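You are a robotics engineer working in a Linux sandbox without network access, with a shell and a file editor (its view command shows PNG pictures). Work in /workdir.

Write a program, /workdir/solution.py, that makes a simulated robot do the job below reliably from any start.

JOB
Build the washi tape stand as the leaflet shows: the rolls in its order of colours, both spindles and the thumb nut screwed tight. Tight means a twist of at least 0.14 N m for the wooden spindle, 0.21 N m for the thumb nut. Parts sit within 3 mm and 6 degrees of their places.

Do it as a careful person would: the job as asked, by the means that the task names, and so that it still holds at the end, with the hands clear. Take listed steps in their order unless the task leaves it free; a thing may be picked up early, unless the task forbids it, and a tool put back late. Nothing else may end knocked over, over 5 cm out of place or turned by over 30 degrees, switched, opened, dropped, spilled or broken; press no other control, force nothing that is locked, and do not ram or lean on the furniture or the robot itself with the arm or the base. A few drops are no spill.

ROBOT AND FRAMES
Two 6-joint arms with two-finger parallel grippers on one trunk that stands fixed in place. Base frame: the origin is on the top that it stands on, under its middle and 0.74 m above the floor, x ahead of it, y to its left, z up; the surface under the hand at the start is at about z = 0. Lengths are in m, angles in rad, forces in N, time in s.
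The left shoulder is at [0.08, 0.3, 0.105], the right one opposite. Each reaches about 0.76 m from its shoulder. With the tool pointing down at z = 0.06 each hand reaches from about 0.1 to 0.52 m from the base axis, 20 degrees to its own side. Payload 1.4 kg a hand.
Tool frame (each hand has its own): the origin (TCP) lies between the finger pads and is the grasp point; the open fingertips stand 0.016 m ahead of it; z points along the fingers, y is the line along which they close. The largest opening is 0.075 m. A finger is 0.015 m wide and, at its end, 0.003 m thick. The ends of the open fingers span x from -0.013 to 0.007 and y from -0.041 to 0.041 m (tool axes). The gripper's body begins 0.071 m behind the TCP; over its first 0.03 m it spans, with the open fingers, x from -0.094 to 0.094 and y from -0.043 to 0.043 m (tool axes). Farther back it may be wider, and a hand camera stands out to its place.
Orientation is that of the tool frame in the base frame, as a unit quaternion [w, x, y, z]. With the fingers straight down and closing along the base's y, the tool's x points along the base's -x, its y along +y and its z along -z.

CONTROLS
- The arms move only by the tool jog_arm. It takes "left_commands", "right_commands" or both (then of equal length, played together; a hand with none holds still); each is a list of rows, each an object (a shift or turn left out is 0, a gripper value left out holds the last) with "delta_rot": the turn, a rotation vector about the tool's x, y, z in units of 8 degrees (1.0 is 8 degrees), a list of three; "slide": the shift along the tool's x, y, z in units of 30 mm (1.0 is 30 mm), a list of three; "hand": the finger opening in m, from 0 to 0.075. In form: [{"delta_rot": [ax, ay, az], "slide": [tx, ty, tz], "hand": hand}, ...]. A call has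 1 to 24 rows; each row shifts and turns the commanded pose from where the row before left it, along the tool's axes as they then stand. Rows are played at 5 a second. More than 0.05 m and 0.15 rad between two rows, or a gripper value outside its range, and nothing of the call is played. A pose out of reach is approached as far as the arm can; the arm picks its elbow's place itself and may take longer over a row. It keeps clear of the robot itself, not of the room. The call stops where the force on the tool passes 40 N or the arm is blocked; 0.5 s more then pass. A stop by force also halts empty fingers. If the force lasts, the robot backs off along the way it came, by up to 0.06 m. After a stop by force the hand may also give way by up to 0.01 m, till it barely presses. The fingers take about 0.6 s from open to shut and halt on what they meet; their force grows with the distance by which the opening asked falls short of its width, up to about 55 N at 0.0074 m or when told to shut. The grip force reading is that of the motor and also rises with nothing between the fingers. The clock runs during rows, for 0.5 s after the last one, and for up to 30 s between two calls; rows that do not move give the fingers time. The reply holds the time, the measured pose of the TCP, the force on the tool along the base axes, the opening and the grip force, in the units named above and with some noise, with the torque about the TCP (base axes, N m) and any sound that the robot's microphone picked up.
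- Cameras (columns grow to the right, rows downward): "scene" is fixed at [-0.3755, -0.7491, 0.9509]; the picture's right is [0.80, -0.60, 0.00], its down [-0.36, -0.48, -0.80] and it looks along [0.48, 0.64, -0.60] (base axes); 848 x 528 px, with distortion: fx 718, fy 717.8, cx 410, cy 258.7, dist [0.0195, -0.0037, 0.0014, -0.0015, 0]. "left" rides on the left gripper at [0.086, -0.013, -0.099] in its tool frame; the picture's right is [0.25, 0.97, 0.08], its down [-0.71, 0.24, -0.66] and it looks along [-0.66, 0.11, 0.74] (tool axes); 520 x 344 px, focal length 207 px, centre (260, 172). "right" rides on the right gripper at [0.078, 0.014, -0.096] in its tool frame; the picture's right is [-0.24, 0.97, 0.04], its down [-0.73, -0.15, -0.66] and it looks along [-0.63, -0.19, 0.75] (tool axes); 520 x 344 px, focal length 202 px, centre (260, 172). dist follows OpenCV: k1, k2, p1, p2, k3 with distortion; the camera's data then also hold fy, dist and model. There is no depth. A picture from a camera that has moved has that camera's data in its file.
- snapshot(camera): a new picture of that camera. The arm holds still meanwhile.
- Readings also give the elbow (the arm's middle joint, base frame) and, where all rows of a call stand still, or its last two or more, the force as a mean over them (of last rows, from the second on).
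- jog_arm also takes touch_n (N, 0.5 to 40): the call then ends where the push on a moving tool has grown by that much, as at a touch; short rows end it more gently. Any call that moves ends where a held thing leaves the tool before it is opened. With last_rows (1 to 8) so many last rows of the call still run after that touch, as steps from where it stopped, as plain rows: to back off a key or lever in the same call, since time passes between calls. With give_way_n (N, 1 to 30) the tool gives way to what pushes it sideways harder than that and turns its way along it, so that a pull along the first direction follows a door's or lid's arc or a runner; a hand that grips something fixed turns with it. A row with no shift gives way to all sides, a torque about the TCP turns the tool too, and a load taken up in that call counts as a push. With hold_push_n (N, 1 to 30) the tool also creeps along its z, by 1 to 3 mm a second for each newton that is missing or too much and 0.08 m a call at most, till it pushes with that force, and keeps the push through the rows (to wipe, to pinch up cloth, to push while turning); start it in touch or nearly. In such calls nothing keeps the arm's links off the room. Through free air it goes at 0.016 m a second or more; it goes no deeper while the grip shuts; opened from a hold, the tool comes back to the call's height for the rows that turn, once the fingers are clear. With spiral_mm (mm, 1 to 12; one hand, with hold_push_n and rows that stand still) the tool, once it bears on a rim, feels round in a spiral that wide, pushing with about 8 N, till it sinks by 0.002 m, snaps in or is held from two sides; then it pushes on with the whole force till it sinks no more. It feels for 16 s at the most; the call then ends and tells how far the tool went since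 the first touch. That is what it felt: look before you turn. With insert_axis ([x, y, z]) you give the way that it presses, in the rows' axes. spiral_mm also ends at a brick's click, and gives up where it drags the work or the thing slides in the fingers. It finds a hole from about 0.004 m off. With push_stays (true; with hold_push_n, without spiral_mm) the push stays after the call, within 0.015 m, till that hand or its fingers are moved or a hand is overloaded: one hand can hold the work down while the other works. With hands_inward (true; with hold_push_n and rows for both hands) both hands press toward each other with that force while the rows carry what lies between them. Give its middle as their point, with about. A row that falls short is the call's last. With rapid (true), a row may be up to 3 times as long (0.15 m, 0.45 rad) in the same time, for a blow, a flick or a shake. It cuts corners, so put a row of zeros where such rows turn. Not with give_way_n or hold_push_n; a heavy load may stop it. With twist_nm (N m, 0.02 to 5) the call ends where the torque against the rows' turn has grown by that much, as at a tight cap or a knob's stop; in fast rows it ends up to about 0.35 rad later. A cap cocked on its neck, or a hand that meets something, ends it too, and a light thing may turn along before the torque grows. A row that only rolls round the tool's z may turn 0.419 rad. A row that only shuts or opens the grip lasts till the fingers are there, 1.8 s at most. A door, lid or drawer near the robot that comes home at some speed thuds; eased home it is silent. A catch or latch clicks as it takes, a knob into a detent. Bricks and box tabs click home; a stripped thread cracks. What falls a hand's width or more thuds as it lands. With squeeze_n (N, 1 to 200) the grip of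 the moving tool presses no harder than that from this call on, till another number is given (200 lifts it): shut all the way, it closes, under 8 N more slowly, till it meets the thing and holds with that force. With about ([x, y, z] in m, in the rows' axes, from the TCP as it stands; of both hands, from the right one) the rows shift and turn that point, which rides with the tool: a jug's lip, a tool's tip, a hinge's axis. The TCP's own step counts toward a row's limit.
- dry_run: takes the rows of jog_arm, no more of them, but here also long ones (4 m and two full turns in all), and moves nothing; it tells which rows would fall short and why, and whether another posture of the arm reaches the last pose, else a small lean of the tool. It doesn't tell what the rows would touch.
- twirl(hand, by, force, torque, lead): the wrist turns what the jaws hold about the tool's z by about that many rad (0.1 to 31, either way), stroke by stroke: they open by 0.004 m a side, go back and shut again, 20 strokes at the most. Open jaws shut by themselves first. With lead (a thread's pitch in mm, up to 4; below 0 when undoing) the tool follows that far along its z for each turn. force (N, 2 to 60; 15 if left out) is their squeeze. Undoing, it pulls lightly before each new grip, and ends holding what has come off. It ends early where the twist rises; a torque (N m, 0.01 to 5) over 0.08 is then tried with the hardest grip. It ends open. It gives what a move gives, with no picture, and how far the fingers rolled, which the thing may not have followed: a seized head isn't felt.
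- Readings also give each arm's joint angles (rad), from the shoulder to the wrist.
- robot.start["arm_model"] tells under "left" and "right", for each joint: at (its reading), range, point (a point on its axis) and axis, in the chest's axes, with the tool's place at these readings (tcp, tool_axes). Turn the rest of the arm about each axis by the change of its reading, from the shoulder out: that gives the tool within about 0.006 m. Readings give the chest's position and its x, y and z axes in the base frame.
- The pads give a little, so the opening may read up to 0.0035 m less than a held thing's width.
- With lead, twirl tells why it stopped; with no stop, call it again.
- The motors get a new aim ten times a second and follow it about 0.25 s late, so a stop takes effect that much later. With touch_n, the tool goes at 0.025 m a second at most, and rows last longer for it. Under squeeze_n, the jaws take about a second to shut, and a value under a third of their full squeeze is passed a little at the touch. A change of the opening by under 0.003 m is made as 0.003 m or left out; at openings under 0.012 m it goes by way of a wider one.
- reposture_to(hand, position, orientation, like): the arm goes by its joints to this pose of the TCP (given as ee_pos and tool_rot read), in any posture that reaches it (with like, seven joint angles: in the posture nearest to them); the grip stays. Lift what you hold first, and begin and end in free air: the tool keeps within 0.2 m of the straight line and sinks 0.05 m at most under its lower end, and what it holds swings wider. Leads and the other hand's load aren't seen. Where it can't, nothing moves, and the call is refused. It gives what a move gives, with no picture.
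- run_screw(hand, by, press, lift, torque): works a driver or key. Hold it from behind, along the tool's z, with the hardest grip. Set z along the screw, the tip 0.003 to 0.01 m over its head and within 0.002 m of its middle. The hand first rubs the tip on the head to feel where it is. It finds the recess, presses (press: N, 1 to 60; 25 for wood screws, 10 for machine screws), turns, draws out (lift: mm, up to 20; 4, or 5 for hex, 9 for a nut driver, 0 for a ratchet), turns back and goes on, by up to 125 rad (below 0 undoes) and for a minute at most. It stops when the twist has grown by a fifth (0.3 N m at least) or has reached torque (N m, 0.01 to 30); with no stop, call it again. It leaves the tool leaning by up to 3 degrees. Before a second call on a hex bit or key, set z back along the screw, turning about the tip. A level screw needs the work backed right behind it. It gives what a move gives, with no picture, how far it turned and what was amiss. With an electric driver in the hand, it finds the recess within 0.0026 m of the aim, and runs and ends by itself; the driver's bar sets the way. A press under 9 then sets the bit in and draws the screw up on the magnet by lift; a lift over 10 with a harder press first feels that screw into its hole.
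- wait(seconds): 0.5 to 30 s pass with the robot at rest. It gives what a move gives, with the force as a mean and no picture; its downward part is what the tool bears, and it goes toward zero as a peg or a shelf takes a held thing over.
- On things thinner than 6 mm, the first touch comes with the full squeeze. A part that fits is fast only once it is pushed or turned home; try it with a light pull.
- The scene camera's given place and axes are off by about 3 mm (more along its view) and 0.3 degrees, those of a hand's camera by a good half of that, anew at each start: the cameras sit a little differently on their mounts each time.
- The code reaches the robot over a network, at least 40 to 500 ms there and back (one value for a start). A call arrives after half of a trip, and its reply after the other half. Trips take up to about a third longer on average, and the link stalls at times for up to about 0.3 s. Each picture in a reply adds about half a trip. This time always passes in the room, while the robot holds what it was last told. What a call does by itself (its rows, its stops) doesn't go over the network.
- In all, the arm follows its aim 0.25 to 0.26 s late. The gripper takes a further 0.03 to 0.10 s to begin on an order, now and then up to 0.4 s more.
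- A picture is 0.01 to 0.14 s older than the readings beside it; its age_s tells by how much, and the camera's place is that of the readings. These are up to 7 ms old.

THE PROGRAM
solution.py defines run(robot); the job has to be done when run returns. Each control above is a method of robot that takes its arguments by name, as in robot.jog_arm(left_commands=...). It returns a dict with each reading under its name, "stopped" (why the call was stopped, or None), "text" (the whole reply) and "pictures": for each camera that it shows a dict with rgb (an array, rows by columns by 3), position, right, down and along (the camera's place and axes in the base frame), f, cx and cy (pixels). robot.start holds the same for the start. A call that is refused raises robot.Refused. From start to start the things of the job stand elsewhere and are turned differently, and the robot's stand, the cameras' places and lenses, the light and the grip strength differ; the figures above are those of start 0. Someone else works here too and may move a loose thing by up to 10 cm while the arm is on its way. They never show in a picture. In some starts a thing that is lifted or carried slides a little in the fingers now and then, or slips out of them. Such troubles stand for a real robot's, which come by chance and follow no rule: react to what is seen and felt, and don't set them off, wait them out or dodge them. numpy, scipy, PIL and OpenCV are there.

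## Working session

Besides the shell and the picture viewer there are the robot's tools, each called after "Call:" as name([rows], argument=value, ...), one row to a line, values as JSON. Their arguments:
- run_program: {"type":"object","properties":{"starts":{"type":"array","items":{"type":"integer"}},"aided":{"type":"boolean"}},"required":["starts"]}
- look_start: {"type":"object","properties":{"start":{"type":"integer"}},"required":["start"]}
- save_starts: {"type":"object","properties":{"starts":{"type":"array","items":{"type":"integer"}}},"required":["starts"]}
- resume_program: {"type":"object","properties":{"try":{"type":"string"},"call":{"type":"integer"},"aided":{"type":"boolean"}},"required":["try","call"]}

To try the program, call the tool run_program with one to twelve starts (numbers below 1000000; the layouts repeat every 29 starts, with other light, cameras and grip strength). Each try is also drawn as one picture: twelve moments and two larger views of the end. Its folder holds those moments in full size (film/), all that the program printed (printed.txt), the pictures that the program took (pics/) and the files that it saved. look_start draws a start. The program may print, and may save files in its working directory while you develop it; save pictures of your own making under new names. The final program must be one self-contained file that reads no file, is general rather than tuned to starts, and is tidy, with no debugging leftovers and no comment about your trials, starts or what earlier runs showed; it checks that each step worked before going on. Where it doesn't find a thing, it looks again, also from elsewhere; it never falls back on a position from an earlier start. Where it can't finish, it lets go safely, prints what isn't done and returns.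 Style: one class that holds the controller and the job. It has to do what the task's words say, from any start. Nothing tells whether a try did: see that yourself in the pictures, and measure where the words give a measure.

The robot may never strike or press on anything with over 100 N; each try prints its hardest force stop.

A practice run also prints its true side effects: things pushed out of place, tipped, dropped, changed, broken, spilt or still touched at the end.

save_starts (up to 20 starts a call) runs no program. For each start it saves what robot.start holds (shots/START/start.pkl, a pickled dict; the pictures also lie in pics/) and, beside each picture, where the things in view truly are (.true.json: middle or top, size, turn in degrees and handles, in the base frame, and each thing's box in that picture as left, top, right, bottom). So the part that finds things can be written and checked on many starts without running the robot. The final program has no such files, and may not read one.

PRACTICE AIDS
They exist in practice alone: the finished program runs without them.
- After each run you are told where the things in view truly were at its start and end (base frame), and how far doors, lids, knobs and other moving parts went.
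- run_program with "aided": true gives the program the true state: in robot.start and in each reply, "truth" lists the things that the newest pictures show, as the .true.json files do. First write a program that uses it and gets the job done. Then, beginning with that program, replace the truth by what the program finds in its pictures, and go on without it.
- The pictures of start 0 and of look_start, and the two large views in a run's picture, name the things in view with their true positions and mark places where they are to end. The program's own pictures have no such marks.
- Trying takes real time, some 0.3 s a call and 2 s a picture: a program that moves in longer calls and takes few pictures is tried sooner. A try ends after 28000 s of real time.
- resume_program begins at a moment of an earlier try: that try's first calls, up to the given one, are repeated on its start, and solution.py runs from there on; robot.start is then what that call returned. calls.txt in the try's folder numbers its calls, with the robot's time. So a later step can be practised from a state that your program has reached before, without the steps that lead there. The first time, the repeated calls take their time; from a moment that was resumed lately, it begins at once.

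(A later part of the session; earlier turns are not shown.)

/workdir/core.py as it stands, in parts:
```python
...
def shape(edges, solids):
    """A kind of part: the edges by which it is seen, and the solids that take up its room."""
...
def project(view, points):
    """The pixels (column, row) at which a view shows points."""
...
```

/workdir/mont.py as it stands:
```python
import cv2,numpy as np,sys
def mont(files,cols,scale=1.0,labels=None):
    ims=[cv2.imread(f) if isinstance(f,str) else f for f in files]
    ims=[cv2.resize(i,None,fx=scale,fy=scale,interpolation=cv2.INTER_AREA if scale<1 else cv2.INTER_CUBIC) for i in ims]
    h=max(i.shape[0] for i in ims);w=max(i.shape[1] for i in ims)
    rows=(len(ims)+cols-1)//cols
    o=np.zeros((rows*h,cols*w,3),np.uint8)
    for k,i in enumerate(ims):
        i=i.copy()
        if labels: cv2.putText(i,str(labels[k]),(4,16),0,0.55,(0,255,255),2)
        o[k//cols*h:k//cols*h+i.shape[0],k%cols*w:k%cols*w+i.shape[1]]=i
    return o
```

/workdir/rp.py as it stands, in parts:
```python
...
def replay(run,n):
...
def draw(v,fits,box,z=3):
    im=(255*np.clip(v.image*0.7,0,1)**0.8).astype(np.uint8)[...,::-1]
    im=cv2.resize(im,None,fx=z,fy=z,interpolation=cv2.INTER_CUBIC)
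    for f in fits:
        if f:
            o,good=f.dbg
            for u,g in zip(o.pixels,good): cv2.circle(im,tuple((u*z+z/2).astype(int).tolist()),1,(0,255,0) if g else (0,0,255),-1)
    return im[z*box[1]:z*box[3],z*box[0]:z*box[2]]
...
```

```bash
cd /workdir && cat src/e_move.py src/g_carry.py
```

```text
    # ---------------------------------------------------------------- moving

    def _clearance(self, arm, q, gap, spare=(), load=None):
        """For rows of joint angles, how far the hand and its load keep from the table, from the known things, from the
        robot's body, and from what may lie where the table is not known to be bare."""
        balls = gripper_hull(gap, arm.side)
        if load:
            points = load.shape.edges[::len(load.shape.edges) // 60 | 1, 0] @ load.R.T + load.p
            balls = np.r_[balls, np.c_[points, np.zeros(len(points))]]
        p, R, joints, axes = self._true_arm(arm, q)
        wrist_motor = joints[:, 4] + 0.07 * arm.side * axes[:, 4]
        forearm = np.concatenate([np.linspace(joints[:, 2], joints[:, 3], 7, axis=1),
                                  *np.linspace(joints[:, 3:5].swapaxes(0, 1), wrist_motor, 4, axis=2)], 1)
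        points = np.concatenate([p[:, None] + balls[:, :3] @ R.transpose(0, 2, 1), forearm], 1)
        radii = np.r_[balls[:, 3], np.full(forearm.shape[1], 0.04)]
        wall = np.interp(points[..., 1], TABLE[0, :, 1], self.wall)
        nearest = (wall - points[..., 0]) * np.cos(0.47) + points[..., 2] * np.sin(0.47)
        near, body = points[..., 0] < 0.2, np.full(nearest.shape, np.inf)
        if near.any():
            # The robot guards the arms' feet by where it reads the hand to be.
            read, (p, R) = points.copy(), self._forward(arm, q)[:2]
            read[:, :len(balls)] = p[:, None] + balls[:, :3] @ R.transpose(0, 2, 1)
            body[near] = np.minimum(distance_to(TRUNK + self._other(arm).parked_solids, points[near]),
                                    distance_to(self.feet, read[near]))
        for part in self._known_parts():
            if part is not load and not any(part is other for other in spare):
                origin, axes = self._frame(part)
                near = length(points - origin - axes @ part.shape.middle) < part.shape.size + radii + 0.025
                local = (points[near] - origin) @ axes
                nearest[near] = np.minimum(nearest[near], distance_to(part.shape.solids, local))
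        height = points[..., 2] - radii
        return np.array([height - self.floor, np.minimum(nearest - radii, 0.025), body - radii,
                         np.where(self._is_bare(points), np.inf, height - CLUTTER_HEIGHT)]).min(2)

    def _is_bare(self, points):
        cells = np.clip(np.round((points - TABLE[0, 0])[..., :2] / CELL).astype(int), 0, np.array(self.bare.shape) - 1)
        return self.bare[cells[..., 0], cells[..., 1]]

    def _raised(self, arm, q, rise):
        """A posture above another, with the tool leaning outward where the wrist can bend no farther."""
        p, R = self._forward(arm, q)[:2]
        radial = (p - arm.origin) * [1, 1, 0]
        inward = unit(radial) * np.interp(length(radial), [0.12, 0.25, 0.5], [-0.8, 0, 1])
        return np.clip(self._inverse(arm, p + rise * (UP - inward), R), *(arm.limits + [0.03, -0.03]).T) if rise else q

    @staticmethod
    def _way(path):
        """Postures at short steps along a path of postures."""
        return np.concatenate([np.linspace(a, b, int(np.abs(b - a) @ [16, 16, 12, 8, 8, 4]) + 2)[1:]
                               for a, b in zip(path, path[1:])])

    def _route(self, arm, goal, gap):
        """The lowest path to a posture that keeps clear of things. If no height is enough, it is bent round them."""
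        ends = np.array([arm.q, goal])
        places = self._forward(arm, ends)[0]
        tight = np.minimum(self._clearance(arm, ends, gap, load=arm.held), np.c_[[0, 0, 0.01, 0]])[:, None] - 0.001

        def lack(path):
            way = self._way(path)
            wanted = np.minimum((tight + 0.2 * length(self._forward(arm, way)[0][:, None] - places)).min(2), 0.02)
            lacking = np.maximum(wanted - self._clearance(arm, way, gap, load=arm.held), 0).max(0)
            return lacking.max() + lacking.mean()

        best, least = None, np.inf
        for up, down in sorted(product((0, 0.03, 0.07, 0.12, 0.18), repeat=2), key=sum):
            path = np.array([arm.q, self._raised(arm, arm.q, up), self._raised(arm, goal, down), goal])
            if least > 0.002 and (lacking := lack(path)) < least - 0.002:
                best, least = path, lacking
        if least > 0.004:
            best = np.insert(best, 2, best[1:3].mean(0), 0)
            self.say('bending route', least * 1e3) #D
        for _ in range(150):
            bend = self.random.normal(size=(len(best), 6)) * self.random.choice([0, 0.05, 0.3], (len(best), 1))
            path = np.r_[[arm.q], np.clip(best + bend, *(arm.limits + [0.03, -0.03]).T)[1:-1], [goal]]
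            if least > 0.004 and (lacking := lack(path)) < least - 0.0003:
                best, least = path, lacking
        if least > 0.004: self.say('tight route', least * 1e3) #D
        return [q for q, last in zip(best[1:-1], best) if (q != last).any() and (q != goal).any()] + [goal]

    def _travel(self, arm, goal, opening=None):
        opening = None if arm.held else opening
        gap = arm.gap if opening is None else max(opening, arm.gap)
        if self._leeway(arm, goal) < -0.15:
            raise RuntimeError("a pose is out of reach")
        self._follow(arm, self._route(arm, goal, gap), opening)

    def _admits(self, arm, p, R, gap):
        """Whether the robot lets its tool come to a pose that may be near its own body."""
        q = self._joints_for(arm, p + np.outer([0.015, 0], UP), R)
        if self._clearance(arm, q, gap)[2].min() > BODY_DOUBT:
            return True
        self._make_way_for(arm)
        way = self._way([arm.q, *self._route(arm, q[0], gap)])
        rows = self._rows(arm, [arm.q, *way[np.linspace(0, len(way) - 1, 23).astype(int)], q[1]], gap)
        return "last pose" not in self.robot.dry_run(**{f"{arm.name}_commands": rows})["text"]

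    def _glide(self, arm, p, R, **options):
        """Take the tool to a pose along a straight line."""
        start, axes = self._tool(arm)
        turn = rotation_vector(R @ axes.T)
        shares = np.linspace(0, 1, int(length(p - start) / 0.015) + 2)[1:, None]
        self._trace(arm, start + shares * (p - start), spin(shares * turn) @ axes, **options)

    def _trace(self, arm, p, R, **options):
        """Take the tool through some poses."""
        path = self._joints_for(arm, p, R)
        if self._leeway(arm, path).min() < -0.25:
            raise RuntimeError("a pose is out of reach")
        self._follow(arm, np.clip(path, *arm.limits.T), **options)

    def _headroom(self, arm, p, R, height):
        """How much of a height the tool can go straight up from a pose, within reach and off the robot's body."""
        heights = np.linspace(0, height, 9)
        q = self._joints_for(arm, p + np.outer(heights, UP), R)
        body = self._clearance(arm, q, arm.gap)[2]
        free = (self._leeway(arm, q) > -0.15) & (body > min(body[0] - 0.003, 0.008)) | (heights < 0.016)
        return heights[np.cumprod(free).sum() - 1]

    def _rise(self, arm, height):
        p, R = self._tool(arm)
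        self._glide(arm, p + self._headroom(arm, p, R, height) * UP, R)

    def _withdraw(self, arm):
        """Take a hand straight up from among the things."""
        self._rise(arm, max(ABOVE_ALL + 0.005 - self._tool(arm)[0][2], 0.01))

    def _nudge(self, arm, point, shift, tolerance=(0.0003, 0.0008, 0.0003), **options):
        """Shift a point that rides with the tool a little, sideways, up and outward each by one joint alone.

        Every move has some scatter, but a joint that need not move stays put by its friction. Tells whether any had to.
        """
        points, axes = self._true_arm(arm, arm.q)[2:]
        joints = [0, 1, 3]
        effects = np.cross(axes, point - points)[joints]
        turns = np.linalg.solve(effects.T, shift)
        q = arm.q.copy()
        q[joints] += turns * (np.abs(turns) * length(effects) > tolerance)
        if (q == arm.q).all():
            return False
        self._follow(arm, [q], **options)
        return True

    def _settle(self, arm, p, tolerance):
        """Nudge the tool to a place that it has nearly reached."""
        for _ in range(4):
            tool = self._tool(arm)[0]
            if tolerance[0] > 0.001 and length(p - tool) > 0.003: self.say('settle', _, (p - tool) * 1e3) #D
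            if not self._nudge(arm, tool, p - tool, tolerance):
                break

    def _grip(self, arm, opening, **options):
        self._jog(arm, [{"hand": float(opening)}], **options)

    # ---------------------------------------------------------------- grasping

    @staticmethod
    def _holds(part, shifts=(0.0,)):
        """A part's poses in the tool frame when it is pinched at each tilt, and at some shifts along its length.

        A thin part is pinched nearer to the fingertips, so that they clear the table where it lies.
        """
        grip = GRIPS[part.kind]
        pinch = PINCH + [0, 0, max(0.010 - grip.width / 2, 0)]
        R = (about("y", np.tile(TILTS, len(shifts))) @ TOOL_DOWN).transpose(0, 2, 1)
        along = R[..., 0] if part.kind == "bar" else R[..., 2]
        return pinch - grip.height * R[..., 2] - np.repeat(shifts, len(TILTS))[:, None] * along, R

    def _reaches(self, arm, part, holds, p, R, rises):
        """How an arm can have a part at a pose, and at some heights above it.

        For each hold (None: the present one) and each turn about the part's own axis it gives the tool's pose and a
        cost, which is infinite where the arm cannot reach or would run into something. After setbacks, chance has a
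        say in it.
        """
        holds = holds or (part.p[None], part.R[None])
        turns = about("z", np.arange(0, 6.28, np.pi if part.kind == "bar" else TURN_STEP))
        tool_R = R @ turns @ holds[1].transpose(0, 2, 1)[:, None]
        tool_p = p - (tool_R @ holds[0][:, None, :, None])[..., 0]
        q = self._joints_for(arm, tool_p + np.array(rises)[:, None, None, None] * UP, tool_R)
        leeway = np.minimum(self._leeway(arm, q), q[..., 2] - arm.crook - LEAST_BEND).min(0)
        cost = np.full(leeway.shape, np.inf)
        ok = (leeway > 0.03) & (tool_R[..., 2, 2] < -0.3) & (np.abs(tool_R[..., 2, 1]) < 0.14)
        if ok.any():
            floor, room, body, clutter = self._clearance(arm, q[0][ok], part.opening, spare=[part])
            room += 0.0005 * min(self.setbacks, 4)
            cost[ok] = (np.where((floor > -0.001) & (room > 0.001) & (body > -BODY_DOUBT), 0, np.inf)
                        + 0.004 / (np.abs(room) + 0.001) + np.maximum(2 - body / BODY_DOUBT, 0) ** 3 / 2
                        + 0.02 / leeway[ok] + 4 * (1 + tool_R[ok][:, 2, 2]) + 0.1 * np.abs(q[0][ok][:, 5])
                        - 20 * np.minimum(clutter, 0) + 0.5 * self.setbacks * self.random.random(len(room)))
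        return Record(p=tool_p, R=tool_R, cost=cost)

    @staticmethod
    def _tool_for(arm, p, R, like):
        """The tool pose that puts the held part at a pose, turned about the part's axis to be nearest to `like`."""
        part = arm.held
        x = R.T @ like @ part.R[:, 0]
        turn = np.round(heading(x) / np.pi) * np.pi if part.kind == "bar" else heading(x)
        tool_R = R @ about("z", turn) @ part.R.T
        return p - tool_R @ part.p, tool_R

    @staticmethod
    def _feels(arm, part):
        """Whether the jaws are as far apart as a part is wide."""
        return -0.006 < arm.gap - GRIPS[part.kind].width < 0.002

    def _seize(self, arm, part, squeeze=None):
        self._grip(arm, 0, squeeze_n=squeeze or GRIPS[part.kind].squeeze)
        if not self._feels(arm, part):
            self.say('gap', arm.gap) #D
            raise RuntimeError(f"the jaws missed the {part.name}")

    def _centre_in_jaws(self, part):
        """Tell the filter that the jaws have a part squarely between them."""
        lever = GRIPS[part.kind].height * part.R[:, 2]
        lines = [part.R[:, 2], part.R[:, 0]][:2 if part.kind == "bar" else 1]
        across = np.eye(3)[1]
        slopes = np.array([np.r_[across, np.cross(lever, across)]]
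                          + [np.r_[0, 0, 0, np.cross(line, across)] for line in lines])
        errors = np.array([part.p + lever] + lines)[:, 1]
        weights = np.array([0.0003, 0.006, 0.006][:len(errors)]) ** -2
        self._learn(slopes @ np.eye(len(self.covariance))[part.slot], np.diag(weights), -weights * errors)

    def _let_go(self, arm):
        part, arm.held = arm.held, None
        self._hand_over(part, None)
        self._grip(arm, part.opening)

    # ---------------------------------------------------------------- fetching parts

    def _free_poses(self, part):
        """Some poses on bare table where a part could be put down to be taken again."""
        points = TABLE[45:115:4, ::4].reshape(-1, 3)
        edge = cv2.distanceTransform(np.uint8(self.bare), cv2.DIST_L2, 5)[45:115:4, ::4].ravel() * CELL
        reach = np.max([length((points - arm.origin)[:, :2]) for arm in self.arms.values()], 0)
        merit = np.minimum(np.minimum(self._room(points, part), edge), 0.08) - 0.15 * np.maximum(reach - 0.4, 0)
        spots = []
        for k in np.argsort(-merit)[:200]:
            if len(spots) < 10 and all(length(points[k] - spot) > 0.05 for spot in spots):
                spots.append(points[k])
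        ways = [(np.eye(3), part.shape.middle[2])]
        if part.kind == "bar" or part.R[2, 2] < 0.7:
            ways += [self._lying(part, direction) for direction in np.arange(0.5, 6.28, np.pi / 3)]
        for spot in spots:
            for R, height in ways:
                p = spot + height * UP - R @ part.shape.middle
                shadow = (p + part.shape.edges[::7, 0] @ R.T) * [1, 1, 0]
                if self._is_bare(shadow + 0.012 * unit(shadow - spot)).all() and self._room(shadow, part).min() > 0.015:
                    yield p, R

    def _plan(self, part, aside=()):
        """Choose the arm and the grasp for a part, if there is any, and the stop at which to put it down.

        There is no stop if the grasp can take it to its seat, unless it is only to be put at one of the poses `aside`.
        """
        shifts = GRIPS[part.kind].shifts
        arms, holds = list(self.arms.values()), self._holds(part, shifts)
        off_centre = 20 * np.repeat(np.abs(shifts), len(TILTS))
        grasps = [self._reaches(arm, part, holds, part.p, part.R, (0, 0.035)) for arm in arms]
        here = np.array([reach.cost.min(1) for reach in grasps])
        there = np.where(off_centre, np.inf, [self._seat_reaches(arm, part, holds).cost.min(1) for arm in arms])
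        stops, onward = [None], [there]
        if aside or self.setbacks or (here + there).min() > there.min() + 2:
            stops += aside or self._free_poses(part)
            via = np.array([[self._reaches(arm, part, holds, *stop, (0, 0.035)).cost.min(1) for arm in arms]
                            for stop in stops[1:]]).reshape(-1, *there.shape) + off_centre
            for _ in range(2):
                onward = [there, *(via + 1.2 + (via + np.min(onward, 0)).min((1, 2), keepdims=True))]
            if aside:
                onward = [there + np.inf, *via]
        total = np.array([reach.cost for reach in grasps]) + np.min(onward, 0)[..., None]
        for best in np.argsort(total, None)[:min(np.isfinite(total).sum(), 30)]:
            a, hold, turn = np.unravel_index(best, total.shape)
            stop = stops[np.array(onward)[:, a, hold].argmin()]
            self.say('plan', part.name, arms[a].name, 'cost', total[a, hold, turn], here.min(), there.min(), 'tilt', np.degrees(TILTS[hold % len(TILTS)]), shifts[hold // len(TILTS)], 'via', stop and (stop[0], stop[1][2, 2])) #D
            plan = Record(arm=arms[a], part=part, p=grasps[a].p[hold, turn], R=grasps[a].R[hold, turn], stop=stop)
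            if self._admits(plan.arm, plan.p, plan.R, part.opening):
                return plan
        return None

    def _plan_clearing(self, part):
        """A plan to put aside the loose part that most crowds a part or its seat."""
        crowded = np.array([part.p + part.R @ part.shape.middle, self._over(part, 0.05)[0]])

        def gap(other, pose=None):
            p, R = pose or (other.p, other.R)
            return distance_to(other.shape.solids, (crowded - p) @ R).min()

        for other in sorted((other for other in self.to_do if other is not part and other.carrier is None), key=gap):
            if self.setbacks and gap(other) < 0.07:
                poses = [pose for pose in self._free_poses(other) if gap(other, pose) > 0.075]
                if poses and (plan := self._plan(other, poses)):
                    return plan
        raise RuntimeError(f"no grasp takes the {part.name} to its place")

    def _pick(self, arm, part, p, R):
        """Take a part from the table with the tool at a pose."""
        self.handled = part
        offset, axes = (p - part.p) @ part.R, part.R.T @ R
        self._make_way_for(arm)
        hover = self._headroom(arm, p, R, 0.048)
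        self._travel(arm, self._joints_for(arm, p + hover * UP, R), part.opening)
        for rise, lower in ((hover, 0.012), (0.012, 0.002)):
            self.covariance[part.slot, part.slot] += self._resting_doubt(part.kind, part.R, 0.002, 0.03)
            if self._is_gone(part, self._look(arm, part)):
                raise RuntimeError(f"the {part.name} is not where it was")
            self._settle(arm, part.p + part.R @ offset + rise * UP, (0.004, 0.008, 0.004))
            self._glide(arm, part.p + part.R @ offset + lower * UP, part.R @ axes)
        self._settle(arm, part.p + part.R @ offset, (0.0007, 0.0005, 0.0007))
        self._seize(arm, part)
        arm.held = part
        self._hand_over(part, arm)
        self._add_doubt(part, [0.0005, 0.005, 0.0005, 0.05, 0.01, 0.05])
        self._centre_in_jaws(part)
        self.say('seized', arm.gap * 1e3, part.p * 1e3, arm.force) #D
        self._rise(arm, 0.035)

    def _check_hold(self, arm, least=0.002):
        """Make sure that the jaws still have their part, and see how it sits in them."""
        part = arm.held
        if not self._feels(arm, part):
            raise RuntimeError(f"the {part.name} has slipped out")
        for slide in (least, 0.006, 0.012):
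            spread = [0.3 * slide, 0.0002, 0.3 * slide, 0.002, 15 * slide, 0.002]
            ways = np.c_[twists(PINCH, np.eye(3), part.p) * spread, np.r_[slide * UP @ self._tool(arm)[1], 0, 0, 0]]
            self.covariance[part.slot, part.slot] += ways @ ways.T
            scores = self._look(arm, part)
            if scores.get(part.name, 1) >= MATCH:
                break
        return scores

    def _set_down(self, arm, p, R):
        """Put the held part on the table at a pose."""
        part = arm.held
        reach = self._reaches(arm, part, None, p, R, (0.002, 0.025))
        if np.isinf(reach.cost.min()):
            raise RuntimeError(f"the {part.name} cannot be put down there")
        like = reach.R[0, reach.cost.argmin()]
        self._travel(arm, self._joints_for(arm, *self._tool_for(arm, p + 0.025 * UP, R, like)))
        self._check_hold(arm)
        self._glide(arm, *self._tool_for(arm, p + 0.005 * UP, R, like))
        self._glide(arm, *self._tool_for(arm, p - 0.002 * UP, R, like), free=False)
        self._let_go(arm)
        self.say('set down', part.p * 1e3, part.R[:, 2], arm.force) #D
        self._rest(part, np.r_[part.p[:2], p[2]], R, 0.002, 0.03)
        self._rise(arm, 0.04)

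    def _put_aside(self, arm):
        """Leave the held part at a free place, letting go of it as low as the hand can get."""
        part = arm.held
        for height in (0, 0.004, 0.01, 0.02):
            for p, R in self._free_poses(part):
                with suppress(RuntimeError):
                    self._set_down(arm, p + height * UP, R)
                if not arm.held or not self._feels(arm, part):
                    return

    def _fetch(self, part):
        """Get a part into a hand that can take it to its seat, and give that arm."""
        for _ in range(6):
            plan = self._plan(part) or self._plan_clearing(part)
            self._pick(plan.arm, plan.part, plan.p, plan.R)
            if plan.stop is None:
                return plan.arm
            self._set_down(plan.arm, *plan.stop)
            self._find_missing(part)
        raise RuntimeError(f"the {part.name} gets no nearer to its place")
```

```bash
cd /workdir && cat src/h_mount.py; cat drop2.py; cat dev.py
```

```text
    # ---------------------------------------------------------------- mounting parts

    def _over(self, part, height):
        """The pose on the axis of a part's seat at a height."""
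        return self.base.p + self.base.R @ [part.seat.x, 0, height], self.base.R

    def _height(self, part):
        return self._frame(part)[0][2]

    def _off_axis(self, part):
        return length(self._frame(part)[0] - self._over(part, self._height(part))[0])

    def _seat_reaches(self, arm, part, holds, top=None):
        """Like _reaches, for a part on its seat's axis. With a thread, `stroke` tells how far it can then be turned."""
        def down_to(height):
            rise = (top or part.seat.entry + 0.008) - height
            return self._reaches(arm, part, holds, *self._over(part, height), (0, rise))

        if part.kind == "roll":
            # A roll slides the last bit by itself; a longer one only where the hand has no room farther down.
            reach = down_to(max(part.seat.z, 0.03))
            reach.cost = np.minimum(reach.cost, down_to(max(part.seat.z, 0.048)).cost + 4)
            return reach
        reach = down_to(part.seat.z + 0.004 * (part.kind == "nut"))
        if part.seat.twist:
            ahead = np.array([np.roll(reach.cost, k, 1) for k in range(17)])
            steps = np.cumprod(np.isfinite(ahead), 0).sum(0) - 1
            reach.stroke = steps * TURN_STEP
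            cost = 0.3 * reach.cost + 24 / np.maximum(steps, 1) + 12 * (1 + reach.R[..., 2, 2])
            reach.cost = np.where(steps > 3, cost, np.inf)
        return reach

    def _line_up(self, arm, like, offset):
        """Bring the held part just above the top of what it goes onto. Tells whether the base was there."""
        part = arm.held
        entry, play = part.seat.entry, part.seat.play
        self._make_way_for(arm)
        self._travel(arm, self._joints_for(arm, *self._tool_for(arm, *self._over(part, entry + 0.014), like)))
        self._add_doubt(self.base, [0.001, 0.001, 0, 0, 0, 0.01])
        if self._is_gone(self.base, self._check_hold(arm), MATCH):
            return False
        if self._height(part) < entry:
            self._rise(arm, entry + 0.01 - self._height(part))
            self._check_hold(arm)
        p, R = self._over(part, entry + 0.004)
        self._glide(arm, *self._tool_for(arm, p + offset, R, like))
        self._check_hold(arm, 0.0005)
        for _ in range(7):
            point = self._frame(part)[0]
            joints, axes = self._true_arm(arm, arm.q)[2:]
            arc = np.cross(axes[1], point - joints[1])
            target = self._over(part, entry)[0] + offset + 0.003 * arc / arc[2]
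            if not self._nudge(arm, point, target - point, (play, 0.001, play)):
                break
        self.say('lined up', _, self.where(part)) #D
        return True

    def _lower(self, arm, depth):
        """Lower the held part by the shoulder alone, so that the other joints keep it lined up."""
        self._nudge(arm, self._frame(arm.held)[0], -depth * UP, (np.inf, 0, np.inf), free=False)
        self.say('first', self.where(arm.held), arm.force) #D

    def _push(self, arm, depth, radii=(), turn=0.0):
        """Aim the held part, upright, some way below where it is; on the way rub it round in circles, or turn it."""
        part = arm.held
        point = self._frame(part)[0]
        p, R = self._tool_for(arm, point, self.base.R, self._tool(arm)[1])
        radii = np.r_[np.repeat(radii, 7), 0]
        turns = about("z", np.linspace(0, turn, len(radii) + 1)[1:])
        p, R = point + turns @ (p - point), turns @ R
        on_top = radii.any() and depth > 0 and point[2] > part.seat.entry - 0.005
        way = self._give(arm, self._joints_for(arm, p, R), point) if on_top else UP
        stray = point - self._over(part, point[2])[0]
        p += radii[:, None] * about("z", 0.9 * np.arange(len(radii)))[..., 0] - depth * way
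        self._trace(arm, p - unit(stray) * np.clip(length(stray) - 0.0025, 0, 0.002), R, free=False)
        sunk = point[2] - self._height(part)
        self.say('push', depth * 1e3, len(radii), turn, 'sunk', sunk * 1e3, self.where(arm.held), arm.force, arm.twist) #D
        return sunk

    def _slide_on(self, arm):
        """Lower the lined-up part onto its seat, working it past whatever it catches on. Tells whether it got there."""
        part = arm.held
        self._lower(arm, 0.008)
        rubs = 0
        caught = self._height(part) > part.seat.entry - 0.0025
        while self._height(part) > part.seat.clear:
            if caught:
                rubs += 1
                if rubs > (2 if self._height(part) > part.seat.entry - 0.004 else 5):
                    return False
                self._push(arm, 0.0025, np.array([0.0015, 0.0025, 0.0035, 0.0015]) * (1 if rubs % 2 else 1.5))
            caught = self._push(arm, 0.006) < 0.003
            if self._off_axis(part) > 0.008:
                return False
        heights = np.arange(part.seat.z - 0.001, max(self._height(part), part.seat.z), 0.002)
        p, R = self._tool_for(arm, self._frame(part)[0] * [1, 1, 0], self.base.R, self._tool(arm)[1])
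        room = self._clearance(arm, self._joints_for(arm, p + np.outer(heights, UP), R), arm.gap, spare=[part])[1]
        lowest = heights[np.argmax(room >= min(0.001, room[-1]))] if part.kind == "roll" else heights[0]
        self._glide(arm, p + lowest * UP, R, free=False, pace=0.008)
        self.say('down', lowest * 1e3, self.where(part), arm.force) #D
        for _ in range(3):
            if self._height(part) > lowest + 0.004:
                self._push(arm, 0.006, (0.002,))
        self._check_hold(arm)
        p, R = self._frame(part)
        highest = p[2] + BAR_HALF[0] * abs(R[2, 0]) * (part.kind == "bar")
        self.say('checked', self.where(part), highest * 1e3) #D
        return highest < lowest + max(0.007, part.shape.height / 4) and self._off_axis(part) < 0.005

    def _start_thread(self, arm, stroke):
        """Turn the lined-up part onto its thread. Tells whether it then holds against a light pull."""
        self._lower(arm, 0.007)
        self._push(arm, 0.003, (0.002, 0.004, 0.006, 0.004, 0.002))
        self._push(arm, 0.004, (0.002, 0.002, 0), -stroke)
        return self._is_fast(arm)

    def _is_fast(self, arm, radii=()):
        """Whether the held part withstands a pull that is too light to lift the base."""
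        risen = 0.0
        for pull in (0.007, 0.009, 0.011):
            risen -= self._push(arm, -pull, radii)
            if risen > 0.0045 or arm.pull > 4:
                break
        return risen <= 0.0045

    def _leave_on_seat(self, arm):
        part = arm.held
        self._let_go(arm)
        self._seat(part, part.seat.z + THREAD_LENGTH * bool(part.seat.twist))

    def _lift_off(self, arm):
        """Lift the held part clear of its seat by light pulls, or leave it there if it does not come."""
        while arm.held and self._height(arm.held) < arm.held.seat.entry + 0.005:
            if self._is_fast(arm) and self._is_fast(arm, (0.002,)):
                self._leave_on_seat(arm)

    def _put_on(self, part):
        """Fetch a part and leave it on its seat, or on the first turn of its thread."""
        arm = self._fetch(part)
        for attempt in range(16):
            reach = self._seat_reaches(arm, part, None, part.seat.entry)
            if np.isinf(reach.cost.min()):
                raise RuntimeError(f"the {part.name} sits badly in the jaws")
            best = 0, reach.cost.argmin()
            offset = 0.001 * np.sqrt(max(attempt - 1, 0)) * about("z", 2.4 * attempt)[:, 0]
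            if not self._line_up(arm, reach.R[best], offset):
                self._rise(arm, max(ABOVE_ALL - self._height(part), 0.005))
                self._find_again(self.base)
            elif self._start_thread(arm, reach.stroke[best]) if part.seat.twist else self._slide_on(arm):
                self._leave_on_seat(arm)
            else:
                self._lift_off(arm)
            if not arm.held:
                return
        raise RuntimeError(f"the {part.name} does not go on")

    def _plan_strokes(self, part):
        """Choose the arm, the grasp and the angle of the strokes with which a part is screwed down."""
        holds, top = self._holds(part), part.seat.z + THREAD_LENGTH
        reaches = [(arm, self._seat_reaches(arm, part, holds, top)) for arm in self.arms.values()]
        arm, reach = min(reaches, key=lambda pair: pair[1].cost.min() + 2 * (pair[0] is not self.busy))
        if np.isinf(reach.cost.min()):
            raise RuntimeError(f"no hand can turn the {part.name}")
        best = np.unravel_index(reach.cost.argmin(), reach.cost.shape)
        self.say('screw', arm.name, np.degrees(TILTS[best[0]]), np.degrees(reach.stroke[best])) #D
        return Record(arm=arm, part=part, hold=holds[0][best[0]], R=reach.R[best], angle=reach.stroke[best])

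    def _wound(self, stroke):
        """How far through a stroke the hand is."""
        turn = heading(stroke.R[:, 1]) - heading(self._tool(stroke.arm)[1][:, 1])
        return stroke.angle / 2 + wrap(turn - stroke.angle / 2)

    def _stroke_pose(self, stroke, angle):
        R = about("z", -angle) @ stroke.R
        return self._frame(stroke.part)[0] - R @ stroke.hold, R

    def _wind(self, stroke, end, step=0.27, sink=0.0, **options):
        """Swing the hand round a part's axis up to an angle of its stroke."""
        start = self._wound(stroke)
        p, R = self._stroke_pose(stroke, np.linspace(start, end, int(abs(end - start) / step) + 2)[1:])
        self._trace(stroke.arm, p - sink * UP, R, rapid=step > 0.14, free=not sink, **options)

    def _tighten(self, stroke):
        """Lean on a snug part with the hardest grip. Tells whether it bears well over the twist that counts as tight.

        The twist is read with the joints' friction and some noise in it, hence the margins.
        """
        arm, needed, twists = stroke.arm, stroke.part.seat.twist, []
        self._wind(stroke, stroke.angle / 2 - 0.3)
        self._seize(arm, stroke.part, 200)
        for angle in stroke.angle / 2 + np.linspace(-0.25, 0.3, 10):
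            self._wind(stroke, angle, 0.1, 0.002)
            twists.append(arm.twist)
            if twists[-1] > needed + 0.24 or sum(twists[-3:]) / 3 > needed + 0.15:
                self.say('tightened', np.array(twists)) #D
                return True
        self.say('not tightened', np.array(twists)) #D
        return False

    def _screw_down(self, part):
        """Turn a started part stroke by stroke until it is tight."""
        stroke = self._plan_strokes(part)
        arm = stroke.arm
        self._make_way_for(arm)
        angle = self._wound(stroke)
        away = length(self._tool(arm)[0] - self._stroke_pose(stroke, angle)[0])
        if away > 0.012 or not -0.4 < angle < stroke.angle + 0.4:
            q = self._joints_for(arm, *self._stroke_pose(stroke, stroke.angle / 2))
            self._travel(arm, self._raised(arm, q, 0.03), part.opening)
            self._look(arm, part)
            self._glide(arm, *self._stroke_pose(stroke, stroke.angle / 2))
        for _ in range(int(2 * np.pi * (THREAD_LENGTH / THREAD_PITCH + 5) / stroke.angle)):
            self._wind(stroke, 0)
            self._add_doubt(part, [0, 0, 0.0004, 0, 0, 0])
            self._look(arm, part)
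            self._settle(arm, self._stroke_pose(stroke, self._wound(stroke))[0], (0.003, 0.002, 0.003))
            nearly_down = part.p[2] < part.seat.z + 0.002
            self._seize(arm, part, 28)
            try:
                self._wind(stroke, stroke.angle, 0.13 if nearly_down else 0.27, 0.001, twist_nm=0.18)
                snug = arm.twist > 0.17
            except RuntimeError as e: #D
                self.say('stop', str(e)[26:120]) #D
                snug = True #D
            except RuntimeError:
                snug = True
            part.p[2] = max(part.p[2] - THREAD_PITCH * self._wound(stroke) / (2 * np.pi), part.seat.z)
            self.say('stroke', _, self._wound(stroke), 'z', part.p[2] * 1e3, 'twist', arm.twist, arm.force, self.true(part)) #D
            self._grip(arm, part.opening)
            if snug:
                tight = self._tighten(stroke)
                self._grip(arm, part.opening)
                self._add_doubt(self.base, [0.002, 0.002, 0, 0, 0, 0.03])
                if tight and part.p[2] < part.seat.z + 0.003:
                    return
        raise RuntimeError(f"the {part.name} does not get tight")

    # ---------------------------------------------------------------- the job

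    def _mount(self, part):
        """Do one step of the leaflet, from whatever state the part is in."""
        self.handled = part
        self._find_missing(part)
        if part.carrier is not self.base:
            self._put_on(part)
        if part.seat.twist:
            self._screw_down(part)
        arm = self.busy
        self._withdraw(arm)
        if self._is_gone(part, self._look(arm, part)) and part.misses:
            raise RuntimeError(f"the {part.name} is not on its seat")
        self.say('MOUNTED', part.name, part.p * 1e3, self.true(part), self.true(self.base)) #D

    def _recover(self):
        """After a setback, get the hands empty and clear, and mark the part last handled to be looked for again."""
        part = self.handled
        arm = part.carrier if self._is_arm(part.carrier) else self.busy
        if arm.held and self._feels(arm, part):
            self._make_way_for(arm)
            if self.base.p is not None and self._off_axis(part) < 0.02:
                self._lift_off(arm)
        if arm.held and self._feels(arm, part):
            self._put_aside(arm)
        part.misses = 2
        if arm.held:
            self._let_go(arm)
        else:
            self._grip(arm, max(min(arm.gap, FULL_OPENING), part.opening))
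        self._withdraw(arm)

    def _do_step(self, part):
        """Mount a part, and try anew after each of the first few setbacks."""
        self.setbacks, self.false_alarms = 0, set()
        self.checkpoint(part.name) #D
        while True:
            try:
                if self.setbacks:
                    self._recover()
                return self._mount(part)
            except (RuntimeError, ValueError, self.robot.Refused):
                self.setback() #D
                self.setbacks += 1
                if self.setbacks > 7:
                    raise

    def _stand_down(self):
        """Leave both hands empty and clear of the work."""
        for arm in self.arms.values():
            for _ in range(3):
                with suppress(RuntimeError, ValueError, self.robot.Refused):
                    if arm.held or (self.to_do and arm is self.busy):
                        self._recover()
                    self._park(arm)
                    break

    def build(self):
        """Do the whole job, and say what is left undone if it cannot be finished."""
        try:
            self._survey()
            while self.to_do:
                self._do_step(self.to_do[0])
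                del self.to_do[0]
            print("The stand is built.")
        except Exception as trouble:
            self.setback() #D
            print(f"Gave up: {trouble}. Not mounted, or not tight: {', '.join(part.name for part in self.to_do)}.")
        self._stand_down()


def run(robot):
    StandBuilder(robot).build()
"""practice: the whole job, but the jaws let go of the tube once on its way"""
import sys,glob; sys.path.insert(0,'/workdir')
from dev import *
done=set()
fetch=StandBuilder._fetch
def _fetch(b,part):
    arm=fetch(b,part)
    if part.kind in KINDS and part.name not in done:
        done.add(part.name);rng=np.random.default_rng(int(abs(b.base.p[0])*1e6))
        reach=b._seat_reaches(arm,part,None,part.seat.entry)
        goal=b._joints_for(arm,*b._tool_for(arm,*b._over(part,part.seat.entry+.014),reach.R[0,reach.cost.argmin()]))
        way=b._way([arm.q,*b._route(arm,goal,arm.gap)]);share=rng.uniform(.2,1)
        b._follow(arm,way[:int(share*len(way))+1:2]);b.say('DROPPING',part.name,share,b._frame(part)[0]*1e3)
        b._grip(arm,part.opening);b.robot.wait(seconds=1)
        raise RuntimeError('practice drop')
    return arm
KINDS=('tube','nut')
StandBuilder._fetch=_fetch
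again=StandBuilder._find_again
def _again(b,part):
    b.checkpoint('again '+part.name)
    try: again(b,part)
    finally:
        key=part.name.split()[0] if part.kind=='roll' else ''
        b.say('AGAIN',part.name,part.p is not None and ((part.p+part.R@part.shape.middle)*1e3,np.degrees(np.arccos(np.clip(part.R[2,2],-1,1)))),[(np.array(t['centre'])*1e3,t['tilt']) for t in b.robot.truth or [] if key in t['name'] and part.kind in t['name'] and 'cap' not in t['name']])
StandBuilder._find_again=_again
def main(r): StandBuilder(r).build()
def run(robot): harness(robot,main)
"""Development harness: logging proxy, checkpoints."""
import sys,pickle,time,os,traceback
sys.path.insert(0,'/workdir')
from core import *
import core
np.set_printoptions(precision=2,suppress=True,linewidth=220)
def packed(r): return dict(r,pictures={c:dict(p,rgb=cv2.imencode('.png',p['rgb'])[1]) for c,p in r.get('pictures',{}).items()})
class Proxy:
    dry=False
    def __init__(s,robot):
        s._r=robot;s.start=dict(robot.start);s.Refused=robot.Refused
        s.log=[('start',{},packed(s.start))];s.last=s.start;s.truth=s.start.get('truth');s.base=0
    def __getattr__(s,name):
        def f(**k):
            r=getattr(s._r,name)(**k);s.log.append((name,k,packed(r)))
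            if 'time' in r: s.last=r
            if r.get('truth'): s.truth=r['truth']
            extra=[x for x in r.get('text','').split('\n') if x and not x.startswith(('left','right','chest','time','stops so'))]
            if name!='snapshot' and 'torque grew' not in r.get('text','') and any(w in ' '.join(extra) for w in('hear','sound','thud','crack','click','stop','short')): print('TEXT',s.n,extra)
            return r
        return f
    @property
    def n(s): return s.base+len(s.log)-1
def fmt(x):
    if isinstance(x,(float,np.floating)): return '%.2f'%x
    if isinstance(x,np.ndarray): return '['+' '.join(('%.1f' if np.abs(x).max()>1.001 else '%.2f')%v for v in x.ravel())+']'
    if isinstance(x,(tuple,list)): return '('+' '.join(fmt(v) for v in x)+')'
    return str(x)
def say(b,*a): print('#%d %.0fs'%(b.robot.n,b.robot.last['time']),*[fmt(x) for x in a],flush=True)
STATES=[]
def said(b,v,arm):
    h=arm.held;sc=v.scores;v.seen={k:bool(x>=MATCH) for k,x in sc.items()}
    STATES.append((b.robot.n,v.p,v.R,v.gap,{p.name:b._frame(p) for p in b._known_parts()},dict(v.seen),sc))
    b.say(' look',sum(x==True for x in v.seen.values()),'base',sc.get('base'),[(n[:6],sc[n]) for n,x in v.seen.items() if x==False],*(('held',sc.get(h.name),h.p*1e3,h.R[:2,2]*57.3) if h else ()))
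def where(b,part,seat=None):
    p,R=b._frame(part);l=(p-b.base.p)@b.base.R
    l[0]-=np.round(l[0]/STUD_OFFSET)*STUD_OFFSET
    return l*1e3,R[:2,2]*57.3
def true(b,part):
    p,R=b._frame(part);key=part.name.split()[0] if part.kind=='roll' else ''
    L=[t for t in b.robot.truth or [] if key in t['name'] and part.kind in t['name']]
    if not L: return ''
    t=min(L,key=lambda t:length(p[:2]-t['centre'][:2]));return 'T',np.r_[t['centre'][:2],t['foot_top_z'][0]]*1e3,int(t['yaw']),t['tilt']
def checkpoint(b,tag):
    r=b.robot;b.robot=None
    pickle.dump((r.n,b),open(f'ck_{r.n}.pkl','wb'));b.robot=r
    b.say('== STEP',tag)
def setback(b):
    e=sys.exc_info()[1];b.say('SETBACK',repr(e)[:150])
    if type(e) is not RuntimeError: traceback.print_exc(file=sys.stdout)
for f in (say,said,where,true,checkpoint,setback): setattr(StandBuilder,f.__name__,f)
def restore(robot,path):
    n,b=pickle.load(open(path,'rb'));b.robot=robot;robot.base=n
    for part in b.parts: part.shape=SHAPES[part.kind]
    return b
def harness(robot,main):
    so=sys.stdout;sys.stdout=open('out.txt','w',buffering=1)
    r=Proxy(robot)
    try: main(r)
    except Exception:
        traceback.print_exc(file=sys.stdout);print(traceback.format_exc()[-400:],file=so)
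    import resource;print('MEM',resource.getrusage(0).ru_maxrss//1024,'CPU',int(time.process_time()))
    pickle.dump(r.log,open('log.pkl','wb'));pickle.dump((r.base,STATES),open('states.pkl','wb'))
    sys.stdout=so
```

```bash
cd /workdir && cat sh.py rp.py tx.py; grep -n "STEP thumb" -A 60 runs/039_start416/out.txt | cut -c1-210 | head -90
```

```text
import sys,glob,os
from mont import *
# usage: sh.py run first last cols scale [gamma]
run=glob.glob('runs/'+sys.argv[1]+'*')[0] if not os.path.isdir('runs/'+sys.argv[1]) else 'runs/'+sys.argv[1]
fs=sorted(glob.glob(run+'/pics/*.png'),key=lambda f:int(os.path.basename(f).split('_')[0]))
fs=fs[int(sys.argv[2]):int(sys.argv[3]) or None]
g=float(sys.argv[6]) if len(sys.argv)>6 else 1
ims=[(255*(cv2.resize(cv2.imread(f),(520,344),interpolation=cv2.INTER_AREA)/255.)**g).astype(np.uint8) for f in fs]
cv2.imwrite('tmp/m1.jpg',mont(ims,int(sys.argv[4]),float(sys.argv[5]),[os.path.basename(f)[:-4] for f in fs]))
"""replay of logged looks"""
import glob,functools
from dev import *
from mont import mont
@functools.lru_cache(3)
def load(run):
    run=glob.glob('runs/'+run+'*')[0]
    log=pickle.load(open(run+'/log.pkl','rb'));base,S=pickle.load(open(run+'/states.pkl','rb'))
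    return run,log,base,{s[0]:s for s in S}
def dec(pic): return dict(pic,rgb=cv2.imdecode(pic['rgb'],1))
@functools.lru_cache(3)
def builder(run):
    run,log,base,S=load(run)
    n,b=pickle.load(open(sorted(glob.glob(run+'/ck_*.pkl'))[0],'rb'))
    for part in b.parts: part.shape=SHAPES[part.kind]
    return b
def replay(run,n):
    b=builder(run);run,log,base,S=load(run)
    _,p,R,gap,poses,seen,sc=S[n]
    k=n-base
    while 'left_ee_pos' not in log[k][2]: k-=1
    b._read(log[k][2])
    (cam,pic),=log[n-base][2]['pictures'].items()
    for part in b.parts:
        part.carrier=None;part.p,part.R=poses.get(part.name,(None,np.eye(3)))
    v=b._make_view(cam,dec(pic));v.p,v.R=p,R
    return b,v,sc
def draw(v,fits,box,z=3):
    im=(255*np.clip(v.image*0.7,0,1)**0.8).astype(np.uint8)[...,::-1]
    im=cv2.resize(im,None,fx=z,fy=z,interpolation=cv2.INTER_CUBIC)
    for f in fits:
        if f:
            o,good=f.dbg
            for u,g in zip(o.pixels,good): cv2.circle(im,tuple((u*z+z/2).astype(int).tolist()),1,(0,255,0) if g else (0,0,255),-1)
    return im[z*box[1]:z*box[3],z*box[0]:z*box[2]]
if __name__=='__main__':
    ims=[];names=[]
    for item in sys.argv[1].split():
        run,n,key=item.split(':');b,v,sc=replay(run,int(n))
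        P=[p for p in b.parts if key in p.name]
        fits=[b._fit(v,p,p.p,p.R,np.diag([.001,.001,.001,.02,.02,.02])**2) for p in P]
        c=np.clip(project(v,P[0].p+P[0].R@P[0].shape.middle).astype(int),65,[455,279]).tolist()
        ims.append(draw(v,fits,[c[0]-65,c[1]-65,c[0]+65,c[1]+65]));names.append(n+' '+' '.join('%.2f'%f.score for f in fits if f))
    cv2.imwrite('tmp/m1.jpg',mont(ims,min(4,len(ims)),1,names))
import pickle,glob,sys,numpy as np
d=glob.glob('runs/'+sys.argv[1]+'*')[0]
log=pickle.load(open(d+'/log.pkl','rb'));base=pickle.load(open(d+'/states.pkl','rb'))[0]
for n in range(int(sys.argv[2]),int(sys.argv[3])+1):
    name,k,r=log[n-base]
    s='left' if 'left_commands' in k else 'right' if 'right_commands' in k else None
    extra=[x for x in r.get('text','').split('\n') if x and not x.startswith(('left_','right_','chest','time'))]
    if name=='snapshot': continue
    print(n,name,s,len(k.get(f'{s}_commands',[])),r.get(f'{s}_ee_pos'),np.round(r.get(f'{s}_joint angles',0),2),r.get(f'{s}_finger_gap'),' '.join(extra)[:int(sys.argv[4]) if len(sys.argv)>4 else 300])
308:#581 786s == STEP thumb nut
309-#581 786s plan thumb nut right cost 3.73 0.28 1.85 tilt 0.00 0 via ([0.14 0.04 0.00] 1.00)
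310-#584 796s  look 1 base None ()
311-#586 797s  look 1 base None ()
312-#593 804s FAKE thumb nut [-0.1 0.1 5.7]
313-#593 804s seized 26.90 [0.4 0.0 19.9] [0.40 0.80 0.60]
314-TEXT 594 ['stopped in row 3 (right hand): the held thing left the tool; the commanded pose is now the measured one']
315-#594 805s SETBACK RuntimeError('the right arm was stopped: stopped in row 3 (right hand): the held thing left the tool; the commanded pose is now the measured one')
316-#604 816s find thumb nut 4 1.09 [89.7 -162.3 -0.0] [0.00 0.00 1.00]
317-#604 816s plan thumb nut right cost 4.37 0.57 1.85 tilt 7.00 0 via ([0.22 -0.01 0.00] 1.00)
318-#606 825s  look 1 base None ()
319-#606 825s settle 0 [0.0 -2.7 -2.5]
320-#608 826s  look 1 base None ()
321-#613 832s seized 26.50 [-2.0 0.0 18.8] [0.80 -0.20 -0.30]
322-#616 834s  look 2 base 0.87 () held 0.69 [-2.4 0.2 19.1] [6.5 -0.2]
323-#619 837s set down [219.4 -6.7 -1.1] [-0.01 -0.00 1.00] [-0.5 -1.4 5.4]
324-#620 839s plan thumb nut left cost 2.15 0.24 1.87 tilt 0.00 0 via None
325-#623 849s  look 6 base 0.52 ((purple 0.26) (base 0.52))
326-#623 849s settle 0 [-0.0 -3.1 1.1]
327-#625 851s  look 4 base 0.56 ((purple 0.38) (base 0.56))
328-#625 851s settle 0 [-0.2 -2.8 1.1]
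329-#631 857s seized 27.00 [-0.8 -0.0 18.2] [0.5 -1.1 1.3]
330-#634 863s  look 4 base 0.98 () held 0.76 [-1.1 -0.3 19.3] [-0.93 -0.16]
331-#636 864s  look 4 base 0.99 () held 0.81 [-1.3 -0.4 19.0] [-1.0 -0.3]
332-#638 866s lined up 2 ([0.0 0.3 104.8] [0.35 -0.26])
333-#639 866s first ([-0.3 0.1 99.9] [1.0 -0.7]) [0.0 0.6 1.3]
334-#641 875s push 3.00 36 0.00 sunk -0.45 ([-2.4 0.6 100.4] [-0.22 0.02]) [-0.90 -0.50 -0.10] -0.01
335-#643 885s push 4.00 22 -3.93 sunk -0.56 ([-0.6 2.6 101.0] [-1.6 1.3]) [1.4 -1.0 1.7] 0.03
336-#644 886s push -7.00 1 0.00 sunk -3.79 ([-2.2 1.2 104.7] [0.77 -0.53]) [-3.3 1.4 -2.2] 0.05
337-#645 887s push -9.00 1 0.00 sunk -6.97 ([-3.2 0.9 111.7] [0.52 -0.48]) [1.2 -1.8 0.7] -0.02
338-#648 893s  look 5 base 0.96 () held 0.82 [-1.5 -0.1 18.8] [-1.0 -0.6]
339-#650 894s  look 4 base 0.96 () held 0.78 [-1.6 -0.0 19.6] [-1.1 -0.7]
340-#652 896s lined up 2 ([-0.1 -0.2 104.0] [0.48 -0.38])
341-#653 897s first ([0.1 -0.2 98.9] [1.1 -0.7]) [-0.3 0.0 2.4]
342-#655 906s push 3.00 36 0.00 sunk 1.97 ([0.9 -0.7 97.0] [0.14 0.60]) [2.1 -3.2 1.3] 0.02
343-#657 916s push 4.00 22 -3.67 sunk 1.02 ([-0.7 1.0 96.0] [-0.36 -0.04]) [-0.10 0.30 -0.30] 0.07
344-#658 916s push -7.00 1 0.00 sunk -0.06 ([-1.0 -0.9 96.0] [1.1 -0.7]) [-1.9 1.2 -5.0] 0.04
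345-#659 917s screw left 0.00 225.00
346-#661 921s  look 4 base 0.98 ()
347-#661 921s settle 0 [-2.2 -1.9 -3.0]
348-#662 922s settle 1 [-1.9 -2.6 1.0]
349-#665 928s stroke 0 3.92 z 95.58 twist 0.06 [0.4 -0.4 3.1] (T [345.0 83.0 88.0] 163 180)
350-#668 933s  look 4 base 0.98 ()
351-#670 939s stroke 1 3.92 z 95.06 twist 0.07 [0.8 -0.4 1.7] (T [345.0 83.0 87.0] -63 180)
352-#673 944s  look 4 base 0.96 ()
353-#675 950s stroke 2 3.92 z 94.26 twist 0.07 [3.7 -2.3 -0.4] (T [345.0 83.0 87.0] 75 180)
354-#678 955s  look 4 base 0.97 ()
355-#681 965s stroke 3 3.92 z 93.73 twist 0.06 [1.1 -1.8 -0.8] (T [345.0 83.0 86.0] -151 180)
356-#684 970s  look 4 base 0.95 ()
357-#687 981s stroke 4 3.92 z 93.08 twist -0.01 [1.8 0.1 1.1] (T [345.0 83.0 85.0] -11 180)
358-#690 986s  look 4 base 0.97 ()
359-#693 997s stroke 5 3.92 z 92.56 twist 0.06 [-1.6 -0.3 0.0] (T [345.0 83.0 85.0] 125 180)
360-#696 1002s  look 4 base 0.94 ()
361-#699 1012s stroke 6 3.91 z 92.50 twist 0.07 [0.60 -0.80 0.80] (T [345.0 83.0 84.0] -69 180)
362-#702 1017s  look 4 base 0.97 ()
363-#705 1026s stroke 7 3.92 z 92.50 twist 0.02 [2.2 0.5 0.5] (T [345.0 83.0 84.0] 68 180)
364-#708 1031s  look 4 base 0.97 ()
365-#710 1033s gap 0.03
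366-#710 1033s SETBACK RuntimeError('the jaws missed the thumb nut')
367-#720 1048s screw left 0.00 225.00
368-#722 1050s  look 5 base 0.88 ((brass  0.22))
```

```bash
cd /workdir && export OMP_NUM_THREADS=1 OPENBLAS_NUM_THREADS=1; cat > nv.py <<'E'
"""crops of the nut in logged looks, without overlay"""
from rp import *
ims=[];names=[]
for item in sys.argv[1].split():
    run,n=item.split(':');b,v,sc=replay(run,int(n))
    P=[p for p in b.parts if 'nut' in p.name][0]
    h=int(sys.argv[2]) if len(sys.argv)>2 else 36
    c=np.clip(project(v,P.p+P.R@P.shape.middle).astype(int),h,[520-h,344-h]).tolist()
    ims.append(draw(v,[],[c[0]-h,c[1]-h,c[0]+h,c[1]+h],z=4));names.append(run[-3:]+':'+n)
cv2.imwrite('tmp/m1.jpg',mont(ims,min(5,len(ims)),1,names))
E
python3 nv.py "039_start416:584 039_start416:586 039_start416:606 039_start416:608 039_start416:616 039_start416:623 039_start416:625 039_start416:634 039_start416:636 039_start416:661"
```

```text
(no output)
```

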